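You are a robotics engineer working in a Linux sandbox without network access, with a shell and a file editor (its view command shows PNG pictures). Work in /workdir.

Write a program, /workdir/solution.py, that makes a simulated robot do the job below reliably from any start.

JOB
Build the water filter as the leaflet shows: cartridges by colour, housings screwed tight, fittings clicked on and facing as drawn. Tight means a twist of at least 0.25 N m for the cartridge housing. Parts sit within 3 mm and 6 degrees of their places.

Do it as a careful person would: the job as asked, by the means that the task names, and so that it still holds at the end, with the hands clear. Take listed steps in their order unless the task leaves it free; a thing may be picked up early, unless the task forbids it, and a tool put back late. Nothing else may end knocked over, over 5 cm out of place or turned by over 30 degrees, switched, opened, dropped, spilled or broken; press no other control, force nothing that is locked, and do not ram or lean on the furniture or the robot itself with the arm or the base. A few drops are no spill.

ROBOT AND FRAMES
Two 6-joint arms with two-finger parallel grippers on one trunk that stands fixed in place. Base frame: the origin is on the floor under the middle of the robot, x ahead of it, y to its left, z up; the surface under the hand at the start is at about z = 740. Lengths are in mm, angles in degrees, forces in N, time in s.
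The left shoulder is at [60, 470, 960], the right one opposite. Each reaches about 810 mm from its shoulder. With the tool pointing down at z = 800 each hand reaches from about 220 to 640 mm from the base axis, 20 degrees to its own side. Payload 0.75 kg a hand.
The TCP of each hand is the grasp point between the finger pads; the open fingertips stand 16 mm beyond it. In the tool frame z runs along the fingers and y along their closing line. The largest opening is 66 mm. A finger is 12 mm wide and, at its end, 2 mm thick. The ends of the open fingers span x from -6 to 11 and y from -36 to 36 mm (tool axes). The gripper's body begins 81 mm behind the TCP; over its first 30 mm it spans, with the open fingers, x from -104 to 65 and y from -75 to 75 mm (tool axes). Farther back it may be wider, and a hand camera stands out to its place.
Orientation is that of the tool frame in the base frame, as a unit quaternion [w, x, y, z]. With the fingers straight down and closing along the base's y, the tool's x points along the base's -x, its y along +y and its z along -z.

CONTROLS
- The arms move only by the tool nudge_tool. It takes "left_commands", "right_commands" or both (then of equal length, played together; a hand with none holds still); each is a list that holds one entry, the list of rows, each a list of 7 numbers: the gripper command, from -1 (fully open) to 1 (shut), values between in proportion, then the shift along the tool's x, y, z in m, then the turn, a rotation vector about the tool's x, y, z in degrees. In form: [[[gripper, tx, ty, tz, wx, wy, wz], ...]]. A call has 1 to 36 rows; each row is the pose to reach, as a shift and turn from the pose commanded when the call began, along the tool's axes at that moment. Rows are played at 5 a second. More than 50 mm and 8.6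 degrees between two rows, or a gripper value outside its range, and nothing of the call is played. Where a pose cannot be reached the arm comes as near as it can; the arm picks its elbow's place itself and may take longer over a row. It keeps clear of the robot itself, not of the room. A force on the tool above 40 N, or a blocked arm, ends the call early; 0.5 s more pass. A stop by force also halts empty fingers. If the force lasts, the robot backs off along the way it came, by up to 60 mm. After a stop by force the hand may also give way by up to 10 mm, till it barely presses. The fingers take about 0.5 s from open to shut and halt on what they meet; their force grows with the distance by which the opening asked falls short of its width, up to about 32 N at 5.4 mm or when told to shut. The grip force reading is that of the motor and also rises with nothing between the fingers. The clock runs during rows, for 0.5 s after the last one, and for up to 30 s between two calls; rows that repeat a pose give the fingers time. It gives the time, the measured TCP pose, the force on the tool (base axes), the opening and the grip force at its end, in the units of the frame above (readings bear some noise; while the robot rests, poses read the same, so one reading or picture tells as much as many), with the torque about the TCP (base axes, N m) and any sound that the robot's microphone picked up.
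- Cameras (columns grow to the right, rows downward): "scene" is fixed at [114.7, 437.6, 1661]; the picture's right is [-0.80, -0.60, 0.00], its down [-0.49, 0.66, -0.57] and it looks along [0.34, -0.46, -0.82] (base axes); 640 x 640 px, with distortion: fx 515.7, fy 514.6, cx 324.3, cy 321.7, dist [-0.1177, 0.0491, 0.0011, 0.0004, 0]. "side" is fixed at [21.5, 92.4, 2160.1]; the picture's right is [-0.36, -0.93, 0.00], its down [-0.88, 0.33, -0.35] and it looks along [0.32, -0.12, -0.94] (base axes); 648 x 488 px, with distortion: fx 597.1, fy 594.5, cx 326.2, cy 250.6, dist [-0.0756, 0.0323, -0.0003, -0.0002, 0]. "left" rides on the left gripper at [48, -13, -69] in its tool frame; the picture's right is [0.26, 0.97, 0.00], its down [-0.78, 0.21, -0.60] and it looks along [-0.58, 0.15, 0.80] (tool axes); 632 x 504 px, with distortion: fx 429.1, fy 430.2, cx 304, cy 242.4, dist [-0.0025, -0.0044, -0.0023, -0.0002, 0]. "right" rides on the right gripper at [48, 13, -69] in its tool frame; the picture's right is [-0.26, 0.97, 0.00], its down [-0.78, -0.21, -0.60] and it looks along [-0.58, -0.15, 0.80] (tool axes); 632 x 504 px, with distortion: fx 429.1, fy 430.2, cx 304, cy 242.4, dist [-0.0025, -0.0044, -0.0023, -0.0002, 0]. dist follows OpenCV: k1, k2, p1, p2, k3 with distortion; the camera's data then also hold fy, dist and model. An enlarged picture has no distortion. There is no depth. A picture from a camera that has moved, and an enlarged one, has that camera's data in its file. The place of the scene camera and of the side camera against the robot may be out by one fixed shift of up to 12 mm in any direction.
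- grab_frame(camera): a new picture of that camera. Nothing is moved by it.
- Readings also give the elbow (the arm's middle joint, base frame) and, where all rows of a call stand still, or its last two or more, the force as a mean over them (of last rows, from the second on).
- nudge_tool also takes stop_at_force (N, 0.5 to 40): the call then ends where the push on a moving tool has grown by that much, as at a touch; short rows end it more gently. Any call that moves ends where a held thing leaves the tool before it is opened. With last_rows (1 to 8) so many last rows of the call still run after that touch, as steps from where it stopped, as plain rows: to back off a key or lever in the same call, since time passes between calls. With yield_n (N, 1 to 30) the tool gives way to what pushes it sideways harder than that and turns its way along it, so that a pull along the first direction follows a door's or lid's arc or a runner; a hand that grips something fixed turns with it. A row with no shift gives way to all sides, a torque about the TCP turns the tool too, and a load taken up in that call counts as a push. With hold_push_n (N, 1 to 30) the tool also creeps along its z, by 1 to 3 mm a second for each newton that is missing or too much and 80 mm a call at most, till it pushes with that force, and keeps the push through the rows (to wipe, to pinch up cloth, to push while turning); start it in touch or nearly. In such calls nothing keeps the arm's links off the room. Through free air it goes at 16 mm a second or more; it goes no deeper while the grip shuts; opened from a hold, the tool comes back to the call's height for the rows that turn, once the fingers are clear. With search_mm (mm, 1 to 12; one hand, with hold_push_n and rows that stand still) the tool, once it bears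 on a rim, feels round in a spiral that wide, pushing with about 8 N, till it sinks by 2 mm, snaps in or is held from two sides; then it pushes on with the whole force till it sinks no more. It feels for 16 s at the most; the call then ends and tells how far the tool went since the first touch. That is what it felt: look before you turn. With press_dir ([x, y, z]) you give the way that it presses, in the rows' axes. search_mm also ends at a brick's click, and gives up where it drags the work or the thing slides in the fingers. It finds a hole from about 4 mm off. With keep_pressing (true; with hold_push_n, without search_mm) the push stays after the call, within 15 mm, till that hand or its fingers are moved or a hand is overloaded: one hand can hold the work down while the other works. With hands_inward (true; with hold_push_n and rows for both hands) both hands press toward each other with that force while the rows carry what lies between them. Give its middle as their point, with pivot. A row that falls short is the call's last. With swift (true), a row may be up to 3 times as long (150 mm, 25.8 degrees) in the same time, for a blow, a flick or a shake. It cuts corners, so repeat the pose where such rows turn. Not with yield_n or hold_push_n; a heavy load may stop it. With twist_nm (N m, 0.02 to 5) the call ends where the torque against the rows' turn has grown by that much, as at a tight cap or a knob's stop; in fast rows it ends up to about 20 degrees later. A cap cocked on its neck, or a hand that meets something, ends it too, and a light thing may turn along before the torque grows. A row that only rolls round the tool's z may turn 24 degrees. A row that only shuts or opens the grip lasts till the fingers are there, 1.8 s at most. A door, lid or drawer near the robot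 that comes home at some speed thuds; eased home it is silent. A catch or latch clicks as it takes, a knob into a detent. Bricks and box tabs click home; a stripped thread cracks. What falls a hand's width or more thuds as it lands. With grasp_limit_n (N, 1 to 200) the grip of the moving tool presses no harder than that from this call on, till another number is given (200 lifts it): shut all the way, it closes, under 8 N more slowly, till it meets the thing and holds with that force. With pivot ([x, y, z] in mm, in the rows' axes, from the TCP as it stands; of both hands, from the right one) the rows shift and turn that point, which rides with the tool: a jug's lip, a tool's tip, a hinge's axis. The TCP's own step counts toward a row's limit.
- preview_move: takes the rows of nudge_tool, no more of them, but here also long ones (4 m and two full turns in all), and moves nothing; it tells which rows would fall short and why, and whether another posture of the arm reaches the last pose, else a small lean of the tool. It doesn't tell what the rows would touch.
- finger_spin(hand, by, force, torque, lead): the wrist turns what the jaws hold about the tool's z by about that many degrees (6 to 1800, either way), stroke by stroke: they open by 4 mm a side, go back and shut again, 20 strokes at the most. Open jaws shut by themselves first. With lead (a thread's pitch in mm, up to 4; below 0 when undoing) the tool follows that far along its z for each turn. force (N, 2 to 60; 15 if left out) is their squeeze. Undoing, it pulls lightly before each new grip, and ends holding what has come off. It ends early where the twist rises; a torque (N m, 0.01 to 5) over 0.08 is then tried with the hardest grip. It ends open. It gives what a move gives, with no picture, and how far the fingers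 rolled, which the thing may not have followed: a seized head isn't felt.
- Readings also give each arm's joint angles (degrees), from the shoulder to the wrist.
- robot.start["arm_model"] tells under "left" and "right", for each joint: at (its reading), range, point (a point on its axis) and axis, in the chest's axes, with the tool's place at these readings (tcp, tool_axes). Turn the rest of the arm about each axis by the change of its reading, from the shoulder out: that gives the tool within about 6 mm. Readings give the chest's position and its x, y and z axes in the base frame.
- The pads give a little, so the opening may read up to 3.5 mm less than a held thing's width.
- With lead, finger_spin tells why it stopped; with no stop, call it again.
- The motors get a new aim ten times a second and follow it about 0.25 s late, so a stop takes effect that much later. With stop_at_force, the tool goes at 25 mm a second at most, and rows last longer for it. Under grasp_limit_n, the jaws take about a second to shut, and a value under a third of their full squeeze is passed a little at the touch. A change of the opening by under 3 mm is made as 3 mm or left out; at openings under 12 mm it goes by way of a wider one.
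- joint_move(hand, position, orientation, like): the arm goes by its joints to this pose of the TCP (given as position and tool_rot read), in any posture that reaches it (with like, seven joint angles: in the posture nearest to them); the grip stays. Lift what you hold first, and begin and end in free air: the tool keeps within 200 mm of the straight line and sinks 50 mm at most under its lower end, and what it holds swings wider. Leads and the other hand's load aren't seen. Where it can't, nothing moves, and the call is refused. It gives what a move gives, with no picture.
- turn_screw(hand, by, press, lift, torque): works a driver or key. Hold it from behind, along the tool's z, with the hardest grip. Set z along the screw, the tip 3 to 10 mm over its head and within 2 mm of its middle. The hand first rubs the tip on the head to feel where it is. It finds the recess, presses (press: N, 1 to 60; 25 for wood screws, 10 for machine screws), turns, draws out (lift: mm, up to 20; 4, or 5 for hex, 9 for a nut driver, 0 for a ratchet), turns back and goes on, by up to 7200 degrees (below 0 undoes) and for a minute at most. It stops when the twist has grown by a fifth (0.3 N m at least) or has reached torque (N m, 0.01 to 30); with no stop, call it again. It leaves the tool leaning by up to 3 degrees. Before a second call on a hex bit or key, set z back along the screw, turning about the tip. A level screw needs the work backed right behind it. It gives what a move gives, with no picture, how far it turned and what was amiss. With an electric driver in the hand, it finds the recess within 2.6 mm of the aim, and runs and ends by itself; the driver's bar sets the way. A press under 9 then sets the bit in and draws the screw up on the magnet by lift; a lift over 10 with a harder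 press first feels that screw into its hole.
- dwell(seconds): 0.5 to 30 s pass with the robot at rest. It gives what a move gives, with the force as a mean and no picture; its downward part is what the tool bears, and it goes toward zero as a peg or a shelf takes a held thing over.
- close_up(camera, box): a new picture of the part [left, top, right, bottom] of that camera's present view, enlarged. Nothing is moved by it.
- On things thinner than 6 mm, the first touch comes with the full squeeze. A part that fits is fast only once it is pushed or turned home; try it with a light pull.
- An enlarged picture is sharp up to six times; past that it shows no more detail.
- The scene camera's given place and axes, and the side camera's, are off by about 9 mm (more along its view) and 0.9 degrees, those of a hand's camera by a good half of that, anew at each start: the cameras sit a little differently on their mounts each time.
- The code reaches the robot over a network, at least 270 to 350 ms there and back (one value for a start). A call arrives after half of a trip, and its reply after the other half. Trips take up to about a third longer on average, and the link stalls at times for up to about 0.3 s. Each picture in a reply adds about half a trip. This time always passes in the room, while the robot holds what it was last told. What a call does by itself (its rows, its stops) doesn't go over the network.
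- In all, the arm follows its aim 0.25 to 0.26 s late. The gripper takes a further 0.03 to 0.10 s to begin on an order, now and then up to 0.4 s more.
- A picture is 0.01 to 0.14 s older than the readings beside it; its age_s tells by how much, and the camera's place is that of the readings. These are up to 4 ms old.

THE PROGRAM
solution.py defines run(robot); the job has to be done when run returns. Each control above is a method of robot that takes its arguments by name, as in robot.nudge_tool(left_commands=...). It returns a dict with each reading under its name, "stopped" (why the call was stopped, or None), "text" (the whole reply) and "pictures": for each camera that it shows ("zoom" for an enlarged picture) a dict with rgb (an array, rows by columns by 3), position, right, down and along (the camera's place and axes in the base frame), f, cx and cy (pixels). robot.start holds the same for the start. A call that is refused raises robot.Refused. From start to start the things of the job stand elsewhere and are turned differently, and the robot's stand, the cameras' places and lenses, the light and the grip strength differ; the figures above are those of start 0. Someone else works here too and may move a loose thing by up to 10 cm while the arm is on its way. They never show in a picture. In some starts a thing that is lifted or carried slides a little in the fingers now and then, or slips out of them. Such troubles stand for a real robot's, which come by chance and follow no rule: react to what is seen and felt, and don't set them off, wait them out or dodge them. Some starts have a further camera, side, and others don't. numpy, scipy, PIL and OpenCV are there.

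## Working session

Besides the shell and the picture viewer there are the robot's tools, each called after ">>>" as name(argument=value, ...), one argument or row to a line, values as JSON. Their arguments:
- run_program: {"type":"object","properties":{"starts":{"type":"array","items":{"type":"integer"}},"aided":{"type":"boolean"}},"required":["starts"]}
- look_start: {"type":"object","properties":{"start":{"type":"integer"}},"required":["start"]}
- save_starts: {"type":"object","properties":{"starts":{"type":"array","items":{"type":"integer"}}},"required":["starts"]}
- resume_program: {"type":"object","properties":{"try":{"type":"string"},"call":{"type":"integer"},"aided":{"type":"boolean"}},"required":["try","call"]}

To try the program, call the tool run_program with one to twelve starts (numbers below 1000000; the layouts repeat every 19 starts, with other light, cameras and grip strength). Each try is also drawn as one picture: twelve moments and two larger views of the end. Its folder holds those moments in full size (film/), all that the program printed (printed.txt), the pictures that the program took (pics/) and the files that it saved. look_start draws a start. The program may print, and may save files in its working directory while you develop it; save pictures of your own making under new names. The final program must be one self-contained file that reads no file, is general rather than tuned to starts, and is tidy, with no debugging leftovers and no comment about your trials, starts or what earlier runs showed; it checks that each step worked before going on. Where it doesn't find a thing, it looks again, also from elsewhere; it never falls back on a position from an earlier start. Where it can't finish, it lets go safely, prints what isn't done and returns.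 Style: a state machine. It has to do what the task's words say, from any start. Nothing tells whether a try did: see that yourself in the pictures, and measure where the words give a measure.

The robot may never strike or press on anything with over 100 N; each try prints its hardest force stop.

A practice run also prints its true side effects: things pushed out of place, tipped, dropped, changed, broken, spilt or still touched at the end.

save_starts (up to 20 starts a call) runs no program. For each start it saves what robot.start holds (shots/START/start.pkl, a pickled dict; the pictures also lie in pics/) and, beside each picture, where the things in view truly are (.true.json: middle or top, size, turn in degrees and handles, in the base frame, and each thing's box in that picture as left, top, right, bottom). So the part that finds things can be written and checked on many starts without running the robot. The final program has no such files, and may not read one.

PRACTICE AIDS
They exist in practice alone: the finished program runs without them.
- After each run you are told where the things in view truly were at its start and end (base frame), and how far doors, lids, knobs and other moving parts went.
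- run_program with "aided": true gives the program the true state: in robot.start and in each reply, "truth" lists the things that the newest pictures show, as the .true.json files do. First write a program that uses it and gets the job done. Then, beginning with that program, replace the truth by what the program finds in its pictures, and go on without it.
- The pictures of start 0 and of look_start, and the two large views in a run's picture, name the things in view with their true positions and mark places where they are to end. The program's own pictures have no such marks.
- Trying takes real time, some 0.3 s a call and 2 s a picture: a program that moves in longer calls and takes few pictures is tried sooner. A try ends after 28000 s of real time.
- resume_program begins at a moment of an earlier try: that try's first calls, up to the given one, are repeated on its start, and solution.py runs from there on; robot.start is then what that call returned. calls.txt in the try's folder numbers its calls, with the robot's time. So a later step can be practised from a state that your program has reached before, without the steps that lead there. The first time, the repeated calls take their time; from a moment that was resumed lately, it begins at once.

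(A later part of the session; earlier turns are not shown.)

```bash
cd /workdir && cat dev/cfg.json && wc -l src/*.py dev/h.py && ls runs | tail -30
```

```text
{"mishaps": 60, "trouble": "drop", "audit": 0, "73": {"kinds": ["sediment", "carbon", "resin", "plug", "strainer"]}, "76": {"kinds": ["sediment", "carbon", "resin", "plug", "strainer"]}, "79": {"kinds": ["sediment", "carbon", "resin", "plug", "strainer"]}, "74": {"kinds": ["sediment", "carbon", "resin", "plug", "strainer"]}, "75": {"kinds": ["housing", "gauge", "elbow", "collar", "cap", "faucet"], "troubled": ["housing", "gauge", "elbow", "cap", "faucet"]}, "77": {"kinds": ["housing", "gauge", "elbow", "collar", "cap", "faucet"], "troubled": ["housing", "gauge", "elbow", "cap", "faucet"]}, "78": {"kinds": ["housing", "gauge", "elbow", "collar", "cap", "faucet"], "troubled": ["housing", "gauge", "elbow", "cap", "faucet"]}, "80": {"kinds": ["housing", "gauge", "elbow", "collar", "cap", "faucet"], "troubled": ["housing", "gauge", "elbow", "cap", "faucet"]}}   178 src/a_geometry.py
   244 src/b_shapes.py
   161 src/c_parts.py
   192 src/d_vision.py
   179 src/e_search.py
   227 src/f_arm.py
   105 src/g_calibration.py
   234 src/h_world.py
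   218 src/i_planner.py
   463 src/j_skills.py
   379 src/k_job.py
   238 dev/h.py
  2818 total
047_start42
048_start42
049_start48
049_start49
049_start50
049_start51
049_start55
049_start66
050_start58
050_start59
050_start60
050_start61
050_start62
050_start68
051_start63
051_start64
051_start65
051_start67
051_start69
051_start70
051_start71
051_start72
052_start73
052_start74
052_start75
052_start76
052_start77
052_start78
052_start79
052_start80
```

```bash
cd /workdir && cat src/k_job.py
```

```text
# ---------------------------------------------------------------- the job

class Seat:
    """Where a kind of thing belongs on the base. It is let go so far above that; from there, it is clear
    of its host at travel and fits it closely below entry."""

    def __init__(self, step, kind, place, height, travel, above=0.0, entry=None):
        self.step, self.kind, self.travel, self.above = step, kind, travel, above
        self.entry = travel if entry is None else entry
        self.local = pose([*place, height])
        self.thing = None

    def pose(self, base):
        return base @ self.local

    def goal(self, base):
        return Places([equivalents(self.kind, shifted(self.pose(base), Z * self.above))], self.travel)


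def leaflet(base):
    """The seats in the order of the leaflet's steps; within a step, the farthest first."""
    stations = [(x, 0) for x in STATIONS.values()]
    seats = [*(Seat(2, "seal", place, DECK, 0, 19) for place in stations),
             *(Seat(3, name, (x, 0), DECK + 14.6, 16.2) for name, x in STATIONS.items()),
             *(Seat(4, "plug", place, DECK + 89.6, 9.8) for place in stations),
             *(Seat(5, "housing", place, DECK + 4.5, 101, 4, 6.1) for place in stations),
             Seat(6, "strainer", INLET, DECK + 1.5, 13.3),
             Seat(7, "gauge", GAUGE_PIN, DECK, 15.8), Seat(7, "elbow", INLET, DECK, 23.4),
             Seat(8, "collar", CAP_PIN, DECK, 23.8), Seat(8, "collar", TAP_PIN, DECK, 23.8),
             Seat(9, "cap", CAP_PIN, DECK + 9, 14.8), Seat(9, "faucet", TAP_PIN, DECK + 9, 14.8)]
    return sorted(seats, key=lambda seat: (seat.step, -norm(seat.pose(base)[:3, 3] - list(SHOULDER.values())).min()))


TALL = {*STATIONS, "plug", "housing", "gauge", "faucet"}
LOOKOUTS = ((330, 130), (330, 430), (580, 500), (620, 200))
PATIENCE = 10


class Job:
    """The state machine: each state is a method that returns the next one."""

    def __init__(self, robot):
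        self.worker = Worker(robot)
        self.world = self.worker.world
        self.seats = []
        self.seat = self.goal = self.thing = self.transfer = self.target = None
        self.last_place, self.sought = None, set()
        self.mishaps = self.searches = self.presses = self.moves_made = 0

    def run(self):
        state = self.survey
        while state:
            try:
                state = state()
            except (Mishap, ValueError) as mishap:
                print(f"Setback: {mishap}.")
                self.mishaps += 1
                state = self.recover if self.mishaps < PATIENCE + 3 else None
        self.report()

    def report(self):
        undone = [f"step {seat.step}: {seat.kind}" for seat in self.seats if not seat.thing]
        if not self.seats:
            print("Not done: the base was not found, so nothing is built.")
        else:
            print("Not done: " + ", ".join(undone) + "." if undone else "The water filter is built.")

    # Finding things

    def survey(self):
        """Finds the base, learns the errors of the arms from it, and finds all other things."""
        worker, world = self.worker, self.world
        for arm in worker.arms:
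            arm.follow([PARK])
        views = []
        for arm in worker.arms:
            worker.use(arm)
            views += worker.look_from(SURVEY)
        world.base.pose = spot_base(views)
        if world.base.pose is None:
            raise Mishap("the base is not seen")
        for arm in worker.arms[::-1]:
            worker.use(arm)
            place = world.base.pose[:3, 3]
            views += worker.look_round(place + unit(SHOULDER[arm.hand] - place) * [50, 50, 0] + Z * DECK, 8)
        base, _ = calibrate(worker.rig.arms, views, world.base.pose)
        world.move_base(base)
        world.find(views)
        worker.travel(PARK)
        worker.scene_known = calibrate_scene(worker.rig, world.base.pose, world.others(world.base))
        self.seats = leaflet(world.base.pose)
        return self.choose

    def search(self):
        """Looks for what is missing round the place of the last work; the next time, over the whole table."""
        worker, world = self.worker, self.world
        self.searches += 1 if self.last_place is not None else 2
        views = worker.look_round(self.last_place, 4) if self.last_place is not None else []
        if self.searches > 1:
            for arm in sorted(worker.arms, key=lambda arm: arm is not worker.arm):
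                worker.use(arm)
                for x, y in LOOKOUTS:
                    views += worker.look_round(np.array([x, y * np.sign(SHOULDER[arm.hand][1]), TABLE]), 3)
                views += worker.look_from(SURVEY if self.searches > 2 else [])
        world.review(views)
        for thing in world.missing() & set(world.of(self.seat.kind)):
            place = self.seat.pose(world.base.pose)
            fit, _ = worker.inspect(views, thing, place, place)
            if fit.quality > 0.65 and fit.seen > 0.2:
                self.thing, thing.pose, thing.travel = thing, fit.pose, self.seat.travel
                return self.check
            if thing.kind == "plug":
                fit = resting_near(views, "plug", place[:3, 3] + Z * self.seat.travel, world.others())
                thing.pose = fit.pose if fit.quality > 0.7 and not world.overlaps(thing.shape, fit.pose) else None
        world.find(views, True, 0.48 if self.searches > 1 else 0.62)
        self.sought &= world.missing()
        if self.searches > 1:
            self.sought = world.missing()
            if any(thing.kind == self.seat.kind for thing in self.sought):
                raise Mishap(f"the {self.seat.kind} is not found")
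        return self.choose

    def locate(self):
        """Looks at the base again after something that may have pushed it."""
        self.world.locate_base(self.worker.look_round(self.world.base.centre, 2))
        return self.choose

    # Choosing the next move

    @property
    def waiting(self):
        return [seat for seat in self.seats if not seat.thing]

    def choose(self):
        """Takes the next seat of the leaflet and plans the next move for it."""
        world, self.worker.rig.clicked = self.world, False
        self.moves_made += 1
        if not self.waiting or self.mishaps >= PATIENCE or self.moves_made > 4 * PATIENCE:
            return self.finish
        self.seat = self.waiting[0]
        self.goal = self.seat.goal(world.base.pose)
        for thing in world.of("housing"):
            if thing.seat is self.seat:
                self.thing = thing
                return self.tighten
        things = [thing for thing in world.of(self.seat.kind) if not thing.seat]
        if self.sought & set(things) and (options := self.uncoverings()):
            self.sought, self.searches = set(), 0
            return self.begin(options)
        if world.missing() - (self.sought - set(things)):
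            return self.search
        begun = [thing for thing in things if self.off_seat(thing) < 35]
        if begun and self.pressable(begun[0]):
            self.thing = begun[0]
            return self.press
        things = begun or things
        bare = [thing for thing in things if not world.covers(thing)]
        options = self.rescues() or self.moves(bare) or self.clearings(things) or self.moves(things)
        if not options and begun and self.seat.kind == "seal":
            self.thing, self.presses = begun[0], 1
            return self.press
        if not options:
            things[0].pose = None
            raise Mishap(f"there is no way to move the {self.seat.kind}")
        return self.begin(options)

    def off_seat(self, thing):
        return norm(thing.pose[:2, 3] - self.seat.pose(self.world.base.pose)[:2, 3])

    def pressable(self, thing):
        """Whether this is a seal that has caught on its boss, and may yet be pressed down round it."""
        return thing.kind == "seal" and thing.pose is not None and self.off_seat(thing) < 11.5 and self.presses < 5

    def begin(self, options):
        self.thing, self.transfer = min(options, key=lambda option: option[1].cost)
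        return self.pick

    def moves(self, things):
        plans = [(thing, plan(self.worker.arms, self.world, thing, self.goal, Terrain(self.world, thing))) for thing in things]
        return [(thing, transfer) for thing, transfer in plans if transfer]

    def put_aside(self, thing, away_from=None):
        """The move, if any, that brings a thing to where it can wait for its turn."""
        world, base, waiting = self.world, self.world.base.pose, self.waiting
        turn = [seat.kind for seat in waiting].index(thing.kind)
        ahead = Terrain(world, thing, more=[(SHAPES[seat.kind], seat.pose(base)) for seat in waiting[:turn]])
        transfer = plan(self.worker.arms, world, thing, waiting[turn].goal(base), Terrain(world, thing), ahead, away_from)
        return [(thing, transfer)] if transfer else []

    def rescues(self):
        """The move of a thing behind the base that the next part would shut off."""
        world, seat = self.world, self.seat
        if seat.kind in TALL:
            terrains = [Terrain(world, *world.loose(), more=more)
                        for more in ((), [(SHAPES[seat.kind], seat.pose(world.base.pose))])]
            for thing in world.loose():
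                if thing.centre[0] > world.base.pose[0, 3] and any(later.kind == thing.kind for later in self.waiting[1:]):
                    now, then = (pick_cost(self.worker.arms, thing, terrain).min() for terrain in terrains)
                    if then > now + 1.5 and (options := self.put_aside((world.covers(thing) or [thing])[0])):
                        return options
        return []

    def uncoverings(self):
        """The move of the lying faucet, under which a thing that is not found may be."""
        faucet = self.world.of("faucet")[0]
        return self.put_aside(faucet, faucet.centre) if faucet in self.world.loose() and faucet.pose[2, 2] < 0.9 else []

    def clearings(self, things):
        """The move of a loose thing that is in the way of those wanted."""
        world = self.world
        for thing in things:
            near = sorted(world.loose(thing), key=lambda other: norm(other.centre - thing.centre))[:3]
            for other in world.covers(thing) or near:
                if plan(self.worker.arms, world, thing, self.goal, Terrain(world, thing, other)):
                    if options := self.put_aside(other, thing.centre):
                        return options
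        return []

    # Moving a thing

    @property
    def clicked(self):
        return self.worker.rig.clicked and self.seat and self.thing.kind == self.seat.kind in CLICKING

    def on_its_pin(self, T, turn=30):
        """Whether a fitting at this pose only needs the push, after a turn of so much at the most."""
        miss = difference(self.seat.pose(self.world.base.pose), T)
        return self.thing.kind == self.seat.kind in FACING and norm(miss[:3]) < 7 and norm(miss[3:5]) < 20 and abs(miss[5]) < turn

    def pick(self):
        worker = self.worker
        self.last_place, self.target = self.thing.centre, None
        if not worker.grip(self.thing, self.transfer):
            return self.choose
        if self.transfer.places is self.goal and self.on_its_pin(worker.load_pose) and self.presses < 3:
            return self.push
        if worker.lift() > 9 and worker.over_table and self.mishaps < 3:
            raise Mishap(f"the {self.thing.kind} has slid in the fingers")
        return self.carry

    def carry(self):
        self.target = self.worker.carry(self.transfer)
        self.last_place = self.target[:3, 3]
        return self.mount if self.transfer.places is self.goal else self.set_down

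    def set_down(self):
        worker, places = self.worker, self.transfer.places
        if places.host:
            worker.insert(places.host, inverse(places.host.pose) @ self.target, places.travel, places.travel)
            worker.arm.relax()
        else:
            worker.set_down(self.target)
        worker.let_go(self.transfer.opening)
        self.thing.travel = places.travel
        if places.host:
            worker.observe_on_pin(self.thing, places.host, ON_STAND)
        else:
            worker.observe(self.thing, self.thing.shape.lowered(self.target, TABLE))
        return self.choose

    def mount(self):
        """Puts a part in its place. A fitting that has to face one way is not pushed home yet."""
        worker, seat, base = self.worker, self.seat, self.world.base
        local = inverse(base.pose) @ self.target
        self.presses = 0
        if seat.kind == "seal":
            worker.poise_seal(local)
            return self.release
        target = worker.insert(base, local, seat.travel, seat.entry)
        if seat.kind not in FACING:
            worker.push_home(target, PUSHES.get(seat.kind, ()))
        return self.release

    def push(self):
        """Turns a fitting on its pin till it faces as drawn, and pushes it home."""
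        worker, seat, base = self.worker, self.seat, self.world.base
        self.presses += 1
        self.target = seat.pose(base.pose)
        for _ in range(4):
            target = worker.line_up(base, seat.local)
            if norm(difference(target, worker.load_pose)[3:]) < 1.2:
                break
            worker.lower(target, worker.height_over(target))
        worker.push_home(target, PUSHES[seat.kind])
        return self.release

    def release(self):
        if self.seat.kind != "seal":
            self.worker.arm.relax()
        self.worker.let_go(self.transfer.opening)
        if self.clicked:
            return self.accept
        if self.seat.kind != "housing":
            return self.check
        self.thing.seat, self.thing.pose = self.seat, self.seat.pose(self.world.base.pose)
        return self.tighten

    def tighten(self):
        if not self.worker.screw(self.thing):
            self.thing.seat, self.thing.pose, self.thing.travel = None, None, self.seat.travel
            raise Mishap("the housing does not get tight")
        return self.accept

    def press(self):
        """Presses a part home that has been let go in its place."""
        self.presses += 1
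        if self.thing.kind != "seal":
            self.worker.press_top(self.thing, self.seat.local)
        elif self.off_seat(self.thing) > 1.7 and (self.presses % 2 or self.off_seat(self.thing) > 3.5):
            self.worker.centre_seal(self.thing, self.seat.local)
        else:
            self.worker.press_seal(self.thing, self.seat.local, 7 + 3 * self.presses)
        return self.accept if self.clicked else self.check

    def check(self):
        """Looks whether the part sits in its place; in doubt, from other sides too."""
        worker, world, thing, seat = self.worker, self.world, self.thing, self.seat
        thing.travel = seat.travel
        if thing.kind in FACING:
            worker.observe_on_pin(thing, world.base, seat.local)
            if self.on_its_pin(thing.pose, 2.5) and thing.kind != "faucet" and self.presses < 3:
                return self.press
            if self.presses or not self.on_its_pin(thing.pose):
                raise Mishap(f"the {thing.kind} has not clicked on")
            return self.choose
        released, thing.pose = thing.pose, seat.pose(world.base.pose)
        view = worker.arm.look()
        fit, sits = worker.inspect([view], thing, seat.pose(worker.regard_host(view, world.base)), released)
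        if not sits and (fit.quality < 0.85 or thing.kind != "seal"):
            views = worker.look_round(thing.centre, 3)
            world.locate_base(views)
            fit, sits = worker.inspect(views, thing, seat.pose(world.base.pose), released)
        if sits and thing.kind == "housing":
            thing.seat = seat
            return self.tighten
        if sits and thing.kind not in CLICKING:
            return self.accept
        thing.pose = fit.pose if fit.quality > 0.45 else None
        if sits and self.presses < 4 or self.pressable(thing):
            return self.press
        raise Mishap(f"the {thing.kind} does not sit right")

    def accept(self):
        self.thing.seat, self.seat.thing = self.seat, self.thing
        self.thing.pose = self.seat.pose(self.world.base.pose)
        self.mishaps = self.searches = self.presses = self.moves_made = 0
        return self.locate if self.seat.kind in CLICKING | {"housing"} else self.choose

    # Ending a move that went wrong, and the job

    def recover(self):
        """Frees the hand; a load that it still has is put down on the table, if it can be, where it is."""
        worker, transfer = self.worker, self.transfer
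        worker.arm.relax()
        if worker.load and worker.arm.width < 0.6 * transfer.width:
            self.last_place, worker.load = np.r_[worker.load_pose[:2, 3], TABLE], None
        if worker.load and self.clicked:
            return self.release
        if worker.load and self.mishaps <= PATIENCE and not worker.over_table:
            if self.target is not None:
                rise = transfer.places.travel + 25 - worker.height_over(self.target)
                worker.arm.glide(shifted(worker.arm.tool, Z * np.clip(rise, 0, 125)))
            self.target = None
            if option := refuge(worker.arm, self.world, worker.load, worker.hold, transfer.width, transfer.opening):
                self.transfer = option
                return self.carry
        worker.back_off()
        if self.clicked and not self.seat.thing:
            return self.accept
        return self.locate if self.seats else self.survey if self.mishaps < 3 else self.finish

    def finish(self):
        self.worker.travel(PARK)


def run(robot):
    Job(robot).run()
```

```bash
cd /workdir && cat src/j_skills.py
```

```text
# ---------------------------------------------------------------- skills

PARK = np.array([0, -50, 125, 0, 90, 0.0])
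SURVEY = np.array([[19, 21, 72, -46, 95, -109], [7, 24, 59, -23, 102, -57], [-2, 4, 84, -11, 113, -24],
                   [-14, 9, 81, 27, 89, 102], [11, 17, 74, 27, 57, 95], [19, -11, 113, 45, 53, 82],
                   [42, 20, 66, 24, 99, 53], [20, 6, 88, 27, 103, 10]], float)
HELD = np.array([1.5] * 3 + [2.0] * 3)
SWAYING = np.array([1.0] * 3 + [0.25] * 3)
SLIPPED = np.array([0.2] * 3 + [0.1] * 3)
SEATED = np.array([0.3] * 3 + [0.5, 0.5, 0.1])
FIXED = np.array([0.4, 0.4, 1, 8, 8, 4])
PECKS = np.vstack([np.zeros((4, 3)), round_z(0, 120, 240, 60, 180, 300) * 1.5])
PRESSING = (about(2, np.arange(0, 360, 15))[:, None] @ about(1, np.arange(120, 241, 10))).reshape(-1, 3, 3)
SQUEEZE = {"seal": 10.0}
PUSHES = {"plug": (5,), "faucet": (12, 17, 21) + (24,) * 9, **dict.fromkeys(("gauge", "elbow", "cap"), (12, 17, 21, 25))}
TIGHT = 0.38


def ascent(hand, q, level):
    """Joint readings on the way straight up to a level, the wrist kept as it is."""
    path = [q]
    while (rise := level - forward(hand, path[-1])[2, 3]) > 3 and len(path) < 20:
        J = jacobian(hand, path[-1])[:3, :3]
        step = np.linalg.solve(J.T @ J + 0.01 * np.eye(3), J[2] * min(rise, 25))
        path.append(np.r_[np.clip(path[-1][:3] + step, *JOINT_RANGE[:3].T), q[3:]])
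    return path


def rarity(slide):
    """How much better a fit has to be before such a slide in the fingers is believed; most go downward."""
    return 0.08 + 0.013 * norm(slide * [1, 1, 1 if slide[2] > 0 else 0.4, 1, 1, 1])


def tips_at(point):
    """Tool poses for pressing whose lowest edges are level with a point, on either side of it."""
    lowest = TIP - X * np.clip(PRESSING[:, 2, :1] * 20, -4.5, 4.5)
    return pose(point - np.einsum("nij,nj->ni", PRESSING, lowest), PRESSING)


class Worker:
    """What the robot does with one arm at a time, while the other is parked."""

    def __init__(self, robot):
        self.rig, self.world = Rig(robot), World()
        self.arms = list(self.rig.arms.values())
        self.load = self.hold = self.gripped = self.span = None
        self.scene_known = False

    # Getting about

    def use(self, arm):
        if arm is not self.arm:
            self.travel(PARK)
            self.arm = arm

    def travel(self, goal):
        """Goes to joint readings: up, across at the lowest level that is clear, and down."""
        arm, hand = self.arm, self.arm.hand
        if joint_margin(goal) < -4:
            raise Mishap("a pose is out of reach")
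        cloud = hand_cloud(hand, round(arm.width))[0]
        if self.load:
            cloud = np.vstack([cloud, apply(inverse(self.hold), self.load.shape.cloud)])
        terrain, routes = Terrain(self.world), []
        for level in np.arange(TABLE + 40, TABLE + 400, 25):
            up, down = ascent(hand, arm.q, level), ascent(hand, goal, level)
            across = np.linspace(up[-1], down[-1], int(stride(hand, up[-1], down[-1], 15)) + 2)
            gap = min(terrain.gap(apply(arm.tool_at(across), cloud), 3).min(), forearm_gap(hand, across, terrain).min())
            routes.append((gap - 0.01 * level, up[1:] + down[::-1]))
            if gap > 25:
                break
        arm.follow(max(routes, key=lambda route: route[0])[1])

    def look_from(self, postures):
        views = []
        for q in postures:
            self.travel(q)
            views.append(self.arm.look())
        return views

    def look_round(self, point, count):
        """Pictures of a place from as different sides as the arm can get to."""
        arm, terrain = self.arm, Terrain(self.world)
        q = viewpoints(arm, point, [250, 320], [10, 25, 40, 52])
        tools = arm.tool_at(q)
        q = q[(tools[:, 2, 3] > TABLE + 165) & (tools[:, 0, 3] < 600) & (q[:, 2] < 138) & (q[:, 4] > 20)
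              & (abs(q[:, 3]) < 100) & (abs(q[:, 5]) < 130)]
        gap = terrain.gap(apply(arm.tool_at(q), arm.shape.cloud[::5]), 3).min(1, initial=99)
        q = q[(gap > 25) & (forearm_gap(arm.hand, q, terrain) > 25)]
        chosen, tour = [], [arm.q]
        for _ in range(min(count, len(q))):
            apart = np.min([norm((q - other) * [2, 2, 1.5, 1, 1, 0.6]) for other in chosen or tour], 0)
            chosen.append(q[apart.argmax() if chosen else apart.argmin()])
        while chosen:
            tour.append(chosen.pop(np.argmin([abs(other - tour[-1]).max() for other in chosen])))
        return self.look_from(tour[1:])

    # Looking closely

    def view_load(self):
        """A picture of the load. The faucet's thin, mirroring tube is better seen from afar, unless the arm hides it."""
        if self.load.kind == "faucet" and self.scene_known:
            view = self.rig.overlook(apply(self.load_pose, Z * 50), 120)
            outline = Outline(view, self.load.shape, self.load_pose, self.world.others())
            if len(outline) > 0.3 * outline.whole:
                return view
        return self.arm.look()

    def observe(self, thing, expected):
        """The pose of a loose thing that should rest before the hand's camera. How a fitting on a pin is
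        turned is known better than this one view could tell."""
        views, others, kind = [self.arm.look()], self.world.others(thing), thing.kind
        if kind in FACING and expected[2, 2] > 0.9 and (thing.travel or kind == "faucet"):
            fit = fit_pose(views, thing.shape, expected, np.r_[PINNED[:5], 3], others, pivot=Z * 7)
        elif (fit := judge(views, kind, expected, others)).quality < 0.7:
            near = judge(views, kind, expected, others, 25, range(-30, 31, 6))
            fit = near if near.quality > fit.quality + 0.08 else fit
            fit = fit if kind == "faucet" else rocked(views, kind, fit, others)
            floor = np.r_[apply(expected, thing.shape.centre)[:2], thing.shape.bottom(expected)]
            if resting_near(views, kind, floor, others).quality > fit.quality + 0.18:
                fit = Fit(None)
        thing.pose = fit.pose if fit.quality > 0.42 else None
        if thing.pose is None:
            raise Mishap(f"the {kind} is not where it was")
        return fit.pose

    def observe_on_pin(self, thing, host, local):
        """Finds from several sides how a fitting stands on a pin of its host."""
        world = self.world
        views = self.look_round(thing.centre, 4)
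        (world.locate_base if host is world.base else world.locate_stand)(views)
        fit = Fit(None) if host.pose is None else facing(views, thing.shape, host.pose @ local, world.others(thing))
        thing.pose = fit.pose if fit.quality > 0.55 else None
        if thing.pose is None:
            raise Mishap(f"the {thing.kind} is not on its pin")

    def regard_load(self, view):
        """Finds how the load sits in the fingers: as it was gripped, unless it has clearly slid or turned."""
        kind, shape, tool, others = self.load.kind, self.load.shape, self.arm.tool, self.world.others()
        grip, anchor = apply(self.gripped, TIP / 2), tool @ inverse(self.gripped)
        fit = fit_pose([view], shape, self.load_pose, SWAYING if view.far else HELD, others, anchor=anchor, pivot=grip)
        if view.far:
            starts = [moved(anchor, np.r_[view.pose[:3, :2] @ shift, turn], apply(anchor, grip))
                      for shift in ((0, 0), (3, 0), (-3, 0), (0, 3), (0, -3)) for turn in (0 * Z, *np.eye(3) * 6, *np.eye(3) * -6)]
            fit = max([fit, *(fit_pose([view], shape, T, SWAYING, others, anchor=anchor, pivot=grip) for T in starts)],
                      key=lambda fit: fit.quality - 0.012 * norm(difference(anchor, fit.pose, grip)))
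        if fit.quality < (0.8 if kind in FACING else 0.7) and fit.seen > 0.2:
            starts = [shifted(self.load_pose, -Z * drop) for drop in (8, 13, 18)]
            if not view.far and (kind != "faucet" or fit.quality < 0.4):
                starts += [tool @ moved(np.eye(4), np.array([x, 0, z, 0, turn, 0.0]), TIP / 2) @ inverse(self.hold)
                           for x, z, turn in product((-5, 0, 5), (-4, 0, 4), (-15, 0, 15))]
                starts += [self.load_pose @ pose(R=about(2, turn)) for turn in (-10, -5, 5, 10) if kind in FACING]
            slid = max((fit_pose([view], shape, T, SLIPPED, others, pivot=grip) for T in starts),
                       key=lambda other: other.quality - rarity(difference(fit.pose, other.pose, grip)))
            if slid.quality > max(fit.quality + rarity(difference(fit.pose, slid.pose, grip)), 0.6 if kind == "faucet" else 0.45):
                fit, self.gripped = slid, inverse(slid.pose) @ tool
        if fit.quality > 0.4:
            self.hold = inverse(fit.pose) @ tool
        elif fit.seen > 0.4:
            raise Mishap(f"the {kind} is not seen in the fingers")
        if norm(difference(anchor, self.load_pose, grip)[:3]) > 11 and self.arm.width < self.span - 1:
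            raise Mishap(f"the {kind} is slipping from the fingers")

    def regard_host(self, view, host):
        """The pose, as this view has it, of the base or of the faucet's stand."""
        others = self.world.others(host) + ([(self.load.shape, self.load_pose)] if self.load else [])
        fit = fit_pose([view], host.shape, host.pose, FIXED, others, reach=5)
        if fit.quality < 0.55 and fit.seen < 0.15:
            return host.pose
        if fit.quality < 0.55:
            starts = search([view], host.shape, host.pose, 25, range(-6, 7, 2), others)
            pushed = best(fit_pose([view], host.shape, T, FIXED / 4, others) for _, T in starts)
            fit = pushed if pushed.quality > fit.quality + 0.15 else fit
        if fit.quality < 0.35:
            host.pose = None if host.kind == "stand" else host.pose
            raise Mishap(f"the {host.kind} is not where it was")
        shift = norm(apply(fit.pose, host.shape.cloud) - apply(host.pose, host.shape.cloud)).max()
        if host is self.world.base and shift > 2.5:
            self.world.move_base(fit.pose)
        elif host.kind == "stand" and shift > 4:
            host.pose = levelled(fit.pose, TABLE)
        return fit.pose

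    def inspect(self, views, thing, wanted, released):
        """The fit of a part that has been let go, and whether it sits as wanted."""
        others = self.world.others(thing)
        fit = fit_pose(views, thing.shape, wanted, SEATED, others)
        if fit.quality < 0.75:
            askew = [moved(wanted, np.r_[0, 0, 7, tilt * 15], wanted[:3, 3]) for tilt in round_z(*range(0, 360, 45))]
            other = best(fit_pose(views, thing.shape, T, SLIPPED / 4, others) for T in (released, *askew))
            fit = other if other.quality > fit.quality + 0.15 else fit
        miss = difference(wanted, fit.pose)[:3]
        if thing.kind == "housing":
            miss[2] -= np.clip(miss[2], 0, 6)
        return fit, fit.quality > 0.45 and norm(miss) < 2.4 and angle(wanted[:3, 2], fit.pose[:3, 2]) < 5

    def line_up(self, host, local):
        """Looks at the load and at its host; returns the pose that the load is to get."""
        view = self.view_load()
        self.regard_load(view)
        return self.regard_host(view, host) @ local

    # Handling

    @property
    def load_pose(self):
        return self.arm.tool @ inverse(self.hold)

    @property
    def over_table(self):
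        """Whether the load hangs just over the bare table."""
        points = apply(self.load_pose, self.load.shape.cloud)
        return points[:, 2].min() - TABLE < min(32, Terrain(self.world).gap(points, 0).min() + 1)

    def height_over(self, target):
        return self.load_pose[2, 3] - target[2, 3]

    def bring(self, target, shift, within=(1.5, 2)):
        self.arm.settle(shifted(target, shift) @ self.hold, inverse(self.hold)[:3, 3], within)

    def lower(self, target, height, force=0.0):
        self.arm.glide(shifted(target, Z * height) @ self.hold, free=False, push=-Z * force)

    def grip(self, thing, transfer):
        """Takes hold of a thing, unless it rests so differently that the move has to be planned anew."""
        self.use(transfer.arm)
        arm = self.arm
        arm.jaws(transfer.opening)
        self.travel(arm.joints(transfer.source @ transfer.hold @ pose(-Z * BACK)))
        source = self.observe(thing, transfer.source)
        change = difference(transfer.source, source, thing.shape.centre)
        if norm(change[:3]) > 7 or norm(change[3:]) > 9:
            return False
        tool = source @ transfer.hold
        arm.settle(tool @ pose(-Z * BACK / 2), within=(2.5, 4), way=tool[:3, 2])
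        arm.settle(tool, within=(1.6, 1.2), way=tool[:3, 2])
        arm.jaws(0, SQUEEZE.get(thing.kind, 200.0), 6)
        if not -4.5 < arm.width - transfer.width < 3:
            self.let_go(transfer.opening)
            raise Mishap(f"the fingers missed the {thing.kind}")
        offset = inverse(transfer.hold) @ inverse(source) @ arm.tool
        self.hold = self.gripped = transfer.hold @ pose(-Y * offset[1, 3]) @ offset
        self.load, self.span, thing.pose = thing, arm.width, None
        return True

    def lift(self):
        """Draws the load straight off what it rests on; returns how far it has slid in the fingers."""
        arm, source, grip = self.arm, self.load_pose, apply(self.hold, TIP / 2)
        before = inverse(self.hold)
        if self.load.travel and source[2, 2] > 0.99:
            arm.glide(levelled(source, source[2, 3] + 2) @ self.hold, free=False)
        arm.glide(shifted(arm.tool, Z * (self.load.travel + 25)))
        self.load.travel = 0.0
        self.regard_load(self.view_load())
        return norm(difference(before, inverse(self.hold), grip)[:3])

    def let_go(self, opening):
        arm = self.arm
        if self.load:
            self.load.pose, self.load = self.load_pose, None
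        arm.jaws(opening, rows=4)
        arm.glide(arm.tool @ pose(-Z * BACK))

    def back_off(self):
        """Lets go of whatever is between the fingers; a load that hangs in the air is lowered first."""
        arm = self.arm
        if self.load:
            drop = Terrain(self.world).gap(apply(self.load_pose, self.load.shape.cloud), 0).min()
            arm.glide(shifted(arm.tool, -Z * max(drop - 3, 0)), free=False)
        if self.load or arm.tool[2, 3] < TABLE + 160:
            lost = self.load
            self.let_go(min(arm.width + 12, OPEN))
            if lost:
                lost.pose = None

    def carry(self, transfer):
        """Brings the load over its place; returns the pose chosen there."""
        terrain = Terrain(self.world, transfer.places.host)
        places = Places([transfer.poses], transfer.places.travel)
        holds = np.array([self.hold, transfer.hold])
        actual, planned = places.costs(self.arm, holds, np.full(2, transfer.opening), terrain)[0].T
        tools = transfer.poses @ self.hold
        cost = np.minimum(actual, planned + 2 + posture_cost(self.arm, tools)
                          + posture_cost(self.arm, shifted(tools, Z * (places.travel + 25))))
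        if cost.min() == np.inf:
            raise Mishap(f"the {self.load.kind} sits badly in the fingers")
        target = transfer.poses[cost.argmin()]
        self.travel(self.arm.joints(shifted(target, Z * (places.travel + 25)) @ self.hold))
        return target

    def set_down(self, target):
        """Lowers the load onto the table; by touch, if it is not clear how it sits in the fingers."""
        try:
            self.regard_load(self.view_load())
            self.bring(target, Z * 6, (3, 3))
            self.lower(target, -3)
        except Mishap:
            self.arm.relax()
            self.sink(target)
        self.arm.relax()

    def sink(self, target):
        """Lowers the load bit by bit till it rests on something; returns its height over the target."""
        height = self.height_over(target)
        while height > -2 and self.height_over(target) < height + 3.2:
            height = max(height - 5.5, -2)
            self.lower(target, height)
        return self.height_over(target)

    def insert(self, host, local, travel, entry):
        """Lowers the load onto or into its host; it is clear of it at travel, and fits closely below entry."""
        target = self.line_up(host, local)
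        for height in sorted({travel, entry}, reverse=True):
            self.bring(target, Z * (height + 6))
            target = self.line_up(host, local)
        rests = []
        for count, peck in enumerate(PECKS):
            self.bring(target, peck + Z * (entry + 3.5), (1.8, 1.8))
            if self.sink(shifted(target, peck)) > entry - 3 and count % 3 == 2:
                self.arm.seek()
                if self.height_over(target) < entry - 3:
                    self.sink(target)
            error = np.clip(np.median(rests or [0]) - entry, 0, 2.5)
            rests.append(self.height_over(target))
            if rests[-1] - error < min(0.55 * entry, entry if count > 1 or self.load.kind in CLICKING else 4):
                return target
            if self.load.kind == "faucet":
                felt = shifted(self.load_pose, Z * np.clip(entry + 0.5 - self.height_over(target), -3, 3))
                self.hold = inverse(felt) @ self.arm.tool
            self.arm.glide(shifted(target, Z * (entry + 7)) @ self.hold)
            self.gripped = self.hold
            target = self.line_up(host, local)
        raise Mishap(f"the {self.load.kind} does not go on")

    def push_home(self, target, forces):
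        """Pushes with one force after the other till the load clicks; the fingers may slide down on it."""
        target = pose(np.r_[self.load_pose[:2, 3], target[2, 3]], target[:3, :3])
        for force in forces:
            if not self.rig.clicked:
                self.lower(target, min(self.height_over(target) - 1, -3), force)

    def poise_seal(self, local):
        """Holds the seal level over its boss, the inner fingertip just clear of the boss's top."""
        base = self.world.base
        self.bring(self.line_up(base, local), Z * 16)
        target = self.line_up(base, local)
        lowest = fingers_shape(6).bottom(target @ self.hold)
        self.arm.settle(shifted(target, Z * (TABLE + DECK + 15.6 - lowest)) @ self.hold, inverse(self.hold)[:3, 3],
                        (0.8, 1.8), tries=8)

    def hover(self, thing, tools, opening, cost):
        """Takes a hand to just over the best of these poses for pressing on a part; returns that pose."""
        base, terrain = self.world.base, Terrain(self.world, thing)
        cost = np.array([cost + tool_cost(arm, tools, opening, 28, terrain) + 0.5 * (arm is not self.arm) for arm in self.arms])
        if cost.min() == np.inf:
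            raise Mishap(f"no arm can press the {thing.kind}")
        hand, index = np.unravel_index(cost.argmin(), cost.shape)
        self.use(self.arms[hand])
        arm, local = self.arm, inverse(base.pose) @ tools[index]
        arm.jaws(opening)
        self.travel(arm.joints(shifted(tools[index], Z * 28)))
        arm.settle(shifted(tools[index], Z * 14), within=(3, 4))
        tool = self.regard_host(arm.look(), base) @ local
        arm.settle(shifted(tool, Z * 4), within=(0.9, 3), tries=6)
        return tool

    def centre_seal(self, seal, local):
        """Pushes the low side of a seal that is perched on its boss against that, with one of the open fingers."""
        middle = apply(self.world.base.pose, local[:3, 3])
        offset = (seal.pose[:3, 3] - middle) * [1, 1, 0]
        out = unit(offset)
        tool = self.hover(seal, tips_at(middle + offset - 2 * out + Z * 2.5), OPEN, 8 - 8 * (PRESSING[:, :, 1] @ out) ** 2)
        self.arm.settle(tool, within=(1.5, 1.2))
        self.arm.settle(shifted(tool, -offset - 4.5 * out), within=(1.2, 1.5), way=-out, tries=2)
        self.arm.glide(shifted(self.arm.tool, 3 * out), free=False)
        self.arm.glide(self.arm.tool @ pose(-Z * BACK))

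    def press_seal(self, seal, local, force):
        """Comes down with a finger on each side of the boss, one over the high side of a seal that has
        wedged on it, and presses the seal onto the deck."""
        R, high = PRESSING, unit(seal.pose[:3, 2] * [-1, -1, 0])
        along = R[:, :, 1] @ high
        middle = apply(self.world.base.pose, local[:3, 3]) + 5 * high - 6.7 * along[:, None] * R[:, :, 1]
        tool = self.hover(seal, pose(middle + Z * 22 - R @ TIP, R), 48, 4 * (1 - along ** 2))
        self.arm.glide(shifted(tool, -Z * 16), free=False)
        self.arm.glide(shifted(self.arm.tool, -Z * 3), free=False, push=-Z * force)
        self.arm.glide(self.arm.tool @ pose(-Z * BACK))

    def press_top(self, thing, local):
        """Presses on the top of a fitting with the shut fingers, harder and harder, till it clicks."""
        top = apply(self.world.base.pose @ local, Z * (thing.shape.cloud[:, 2].max() + 1))
        tool = self.hover(thing, tips_at(top), 0, 0)
        self.arm.glide(shifted(tool, -Z * 2), free=False)
        for force in PUSHES[thing.kind]:
            if not self.rig.clicked:
                self.arm.glide(shifted(self.arm.tool, -Z * 2), free=False, push=-Z * force)
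        self.arm.relax()
        self.arm.glide(shifted(self.arm.tool, Z * 25))

    def best_stroke(self, housing):
        """The arm and the tool poses of a long and easy clockwise stroke on a housing's cap."""
        holds = grasps("housing")[0] @ pose(X * TIP[0])
        holds = holds[(holds[:, 2, 3] > 90) & (holds[:, 2, 2] < -0.6)]
        poses = equivalents("housing", housing.pose)[::-1]
        terrain, options = Terrain(self.world, housing), []
        for arm, count in product(self.arms, (19, 13, 10, 7, 5)):
            windows = (np.arange(len(poses))[:, None] + np.arange(count)) % len(poses)
            cost = Places([poses]).costs(arm, holds, np.full(len(holds), OPEN), terrain)[0][windows].max(1)
            q = arm.joints(poses[:, None] @ holds)[windows]
            cost[~(abs(np.diff(q, axis=1)).max((1, 3)) < 25)] = np.inf
            start, hold = np.unravel_index(cost.argmin(), cost.shape)
            options.append((cost.min() + 25 / count + 0.5 * (arm is not self.arm), arm, poses[windows[start]] @ holds[hold]))
        cost, arm, tools = min(options, key=lambda option: option[0])
        if cost == np.inf:
            raise Mishap("no arm can turn the housing")
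        return arm, inverse(housing.pose) @ tools

    def screw(self, housing):
        """Turns a housing stroke by stroke; tells whether it has come tight."""
        arm, stroke = self.best_stroke(housing)
        self.use(arm)
        arm.jaws(OPEN)
        self.travel(arm.joints(housing.pose @ stroke[0] @ pose(-Z * BACK)))
        place = shifted(self.regard_host(arm.look(), self.world.base) @ housing.seat.local, Z * 3)
        arm.settle(place @ stroke[0] @ pose(-Z * BACK / 2), within=(1.5, 3))
        twists, tight = [], False
        for turned_so_far in range(0, 1200, 10 * len(stroke) - 10):
            arm.settle(place @ stroke[0], within=(1.2, 2))
            arm.jaws(0, rows=5)
            if abs(arm.width - 55) > 4:
                raise Mishap("the fingers missed the housing")
            place = self.centred(place)
            tools = place @ stroke
            done, tight = self.turn(tools, 3 if turned_so_far < 450 else 1, twists)
            arm.relax()
            place = self.centred(place)
            arm.jaws(OPEN)
            if tight:
                break
            arm.follow(arm.joints(place @ stroke[done::-1]))
        arm.glide(arm.tool @ pose(-Z * BACK))
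        return tight

    def centred(self, place):
        """A place moved to midway between the shut fingers."""
        tool = self.arm.tool
        across = unit(tool[:3, 1] * [1, 1, 0])
        return shifted(place, across * np.clip((tool[:3, 3] - place[:3, 3]) @ across, -3, 3))

    def turn(self, tools, pace, twists):
        """One stroke, so many poses at a time, under a light push. The twist is measured against that
        of the free thread; returns the last pose reached and whether the twist was that of a tight one."""
        path = [moved(a, difference(a, b) * share, a[:3, 3]) for a, b in zip(tools, tools[1:]) for share in (0.5, 1)]
        for first in range(0, len(path), 2 * pace):
            self.arm.follow(self.arm.joints(np.array(path[first:first + 2 * pace])), push=-Z * 3)
            twists.append(self.arm.torque[2])
            over = np.array(twists[-3:]) - min(np.median(twists), 0.2)
            if over[-1] > TIGHT or (len(over) == 3 and over.min() > 0.75 * TIGHT):
                return first // 2, True
        return len(tools) - 1, False
```

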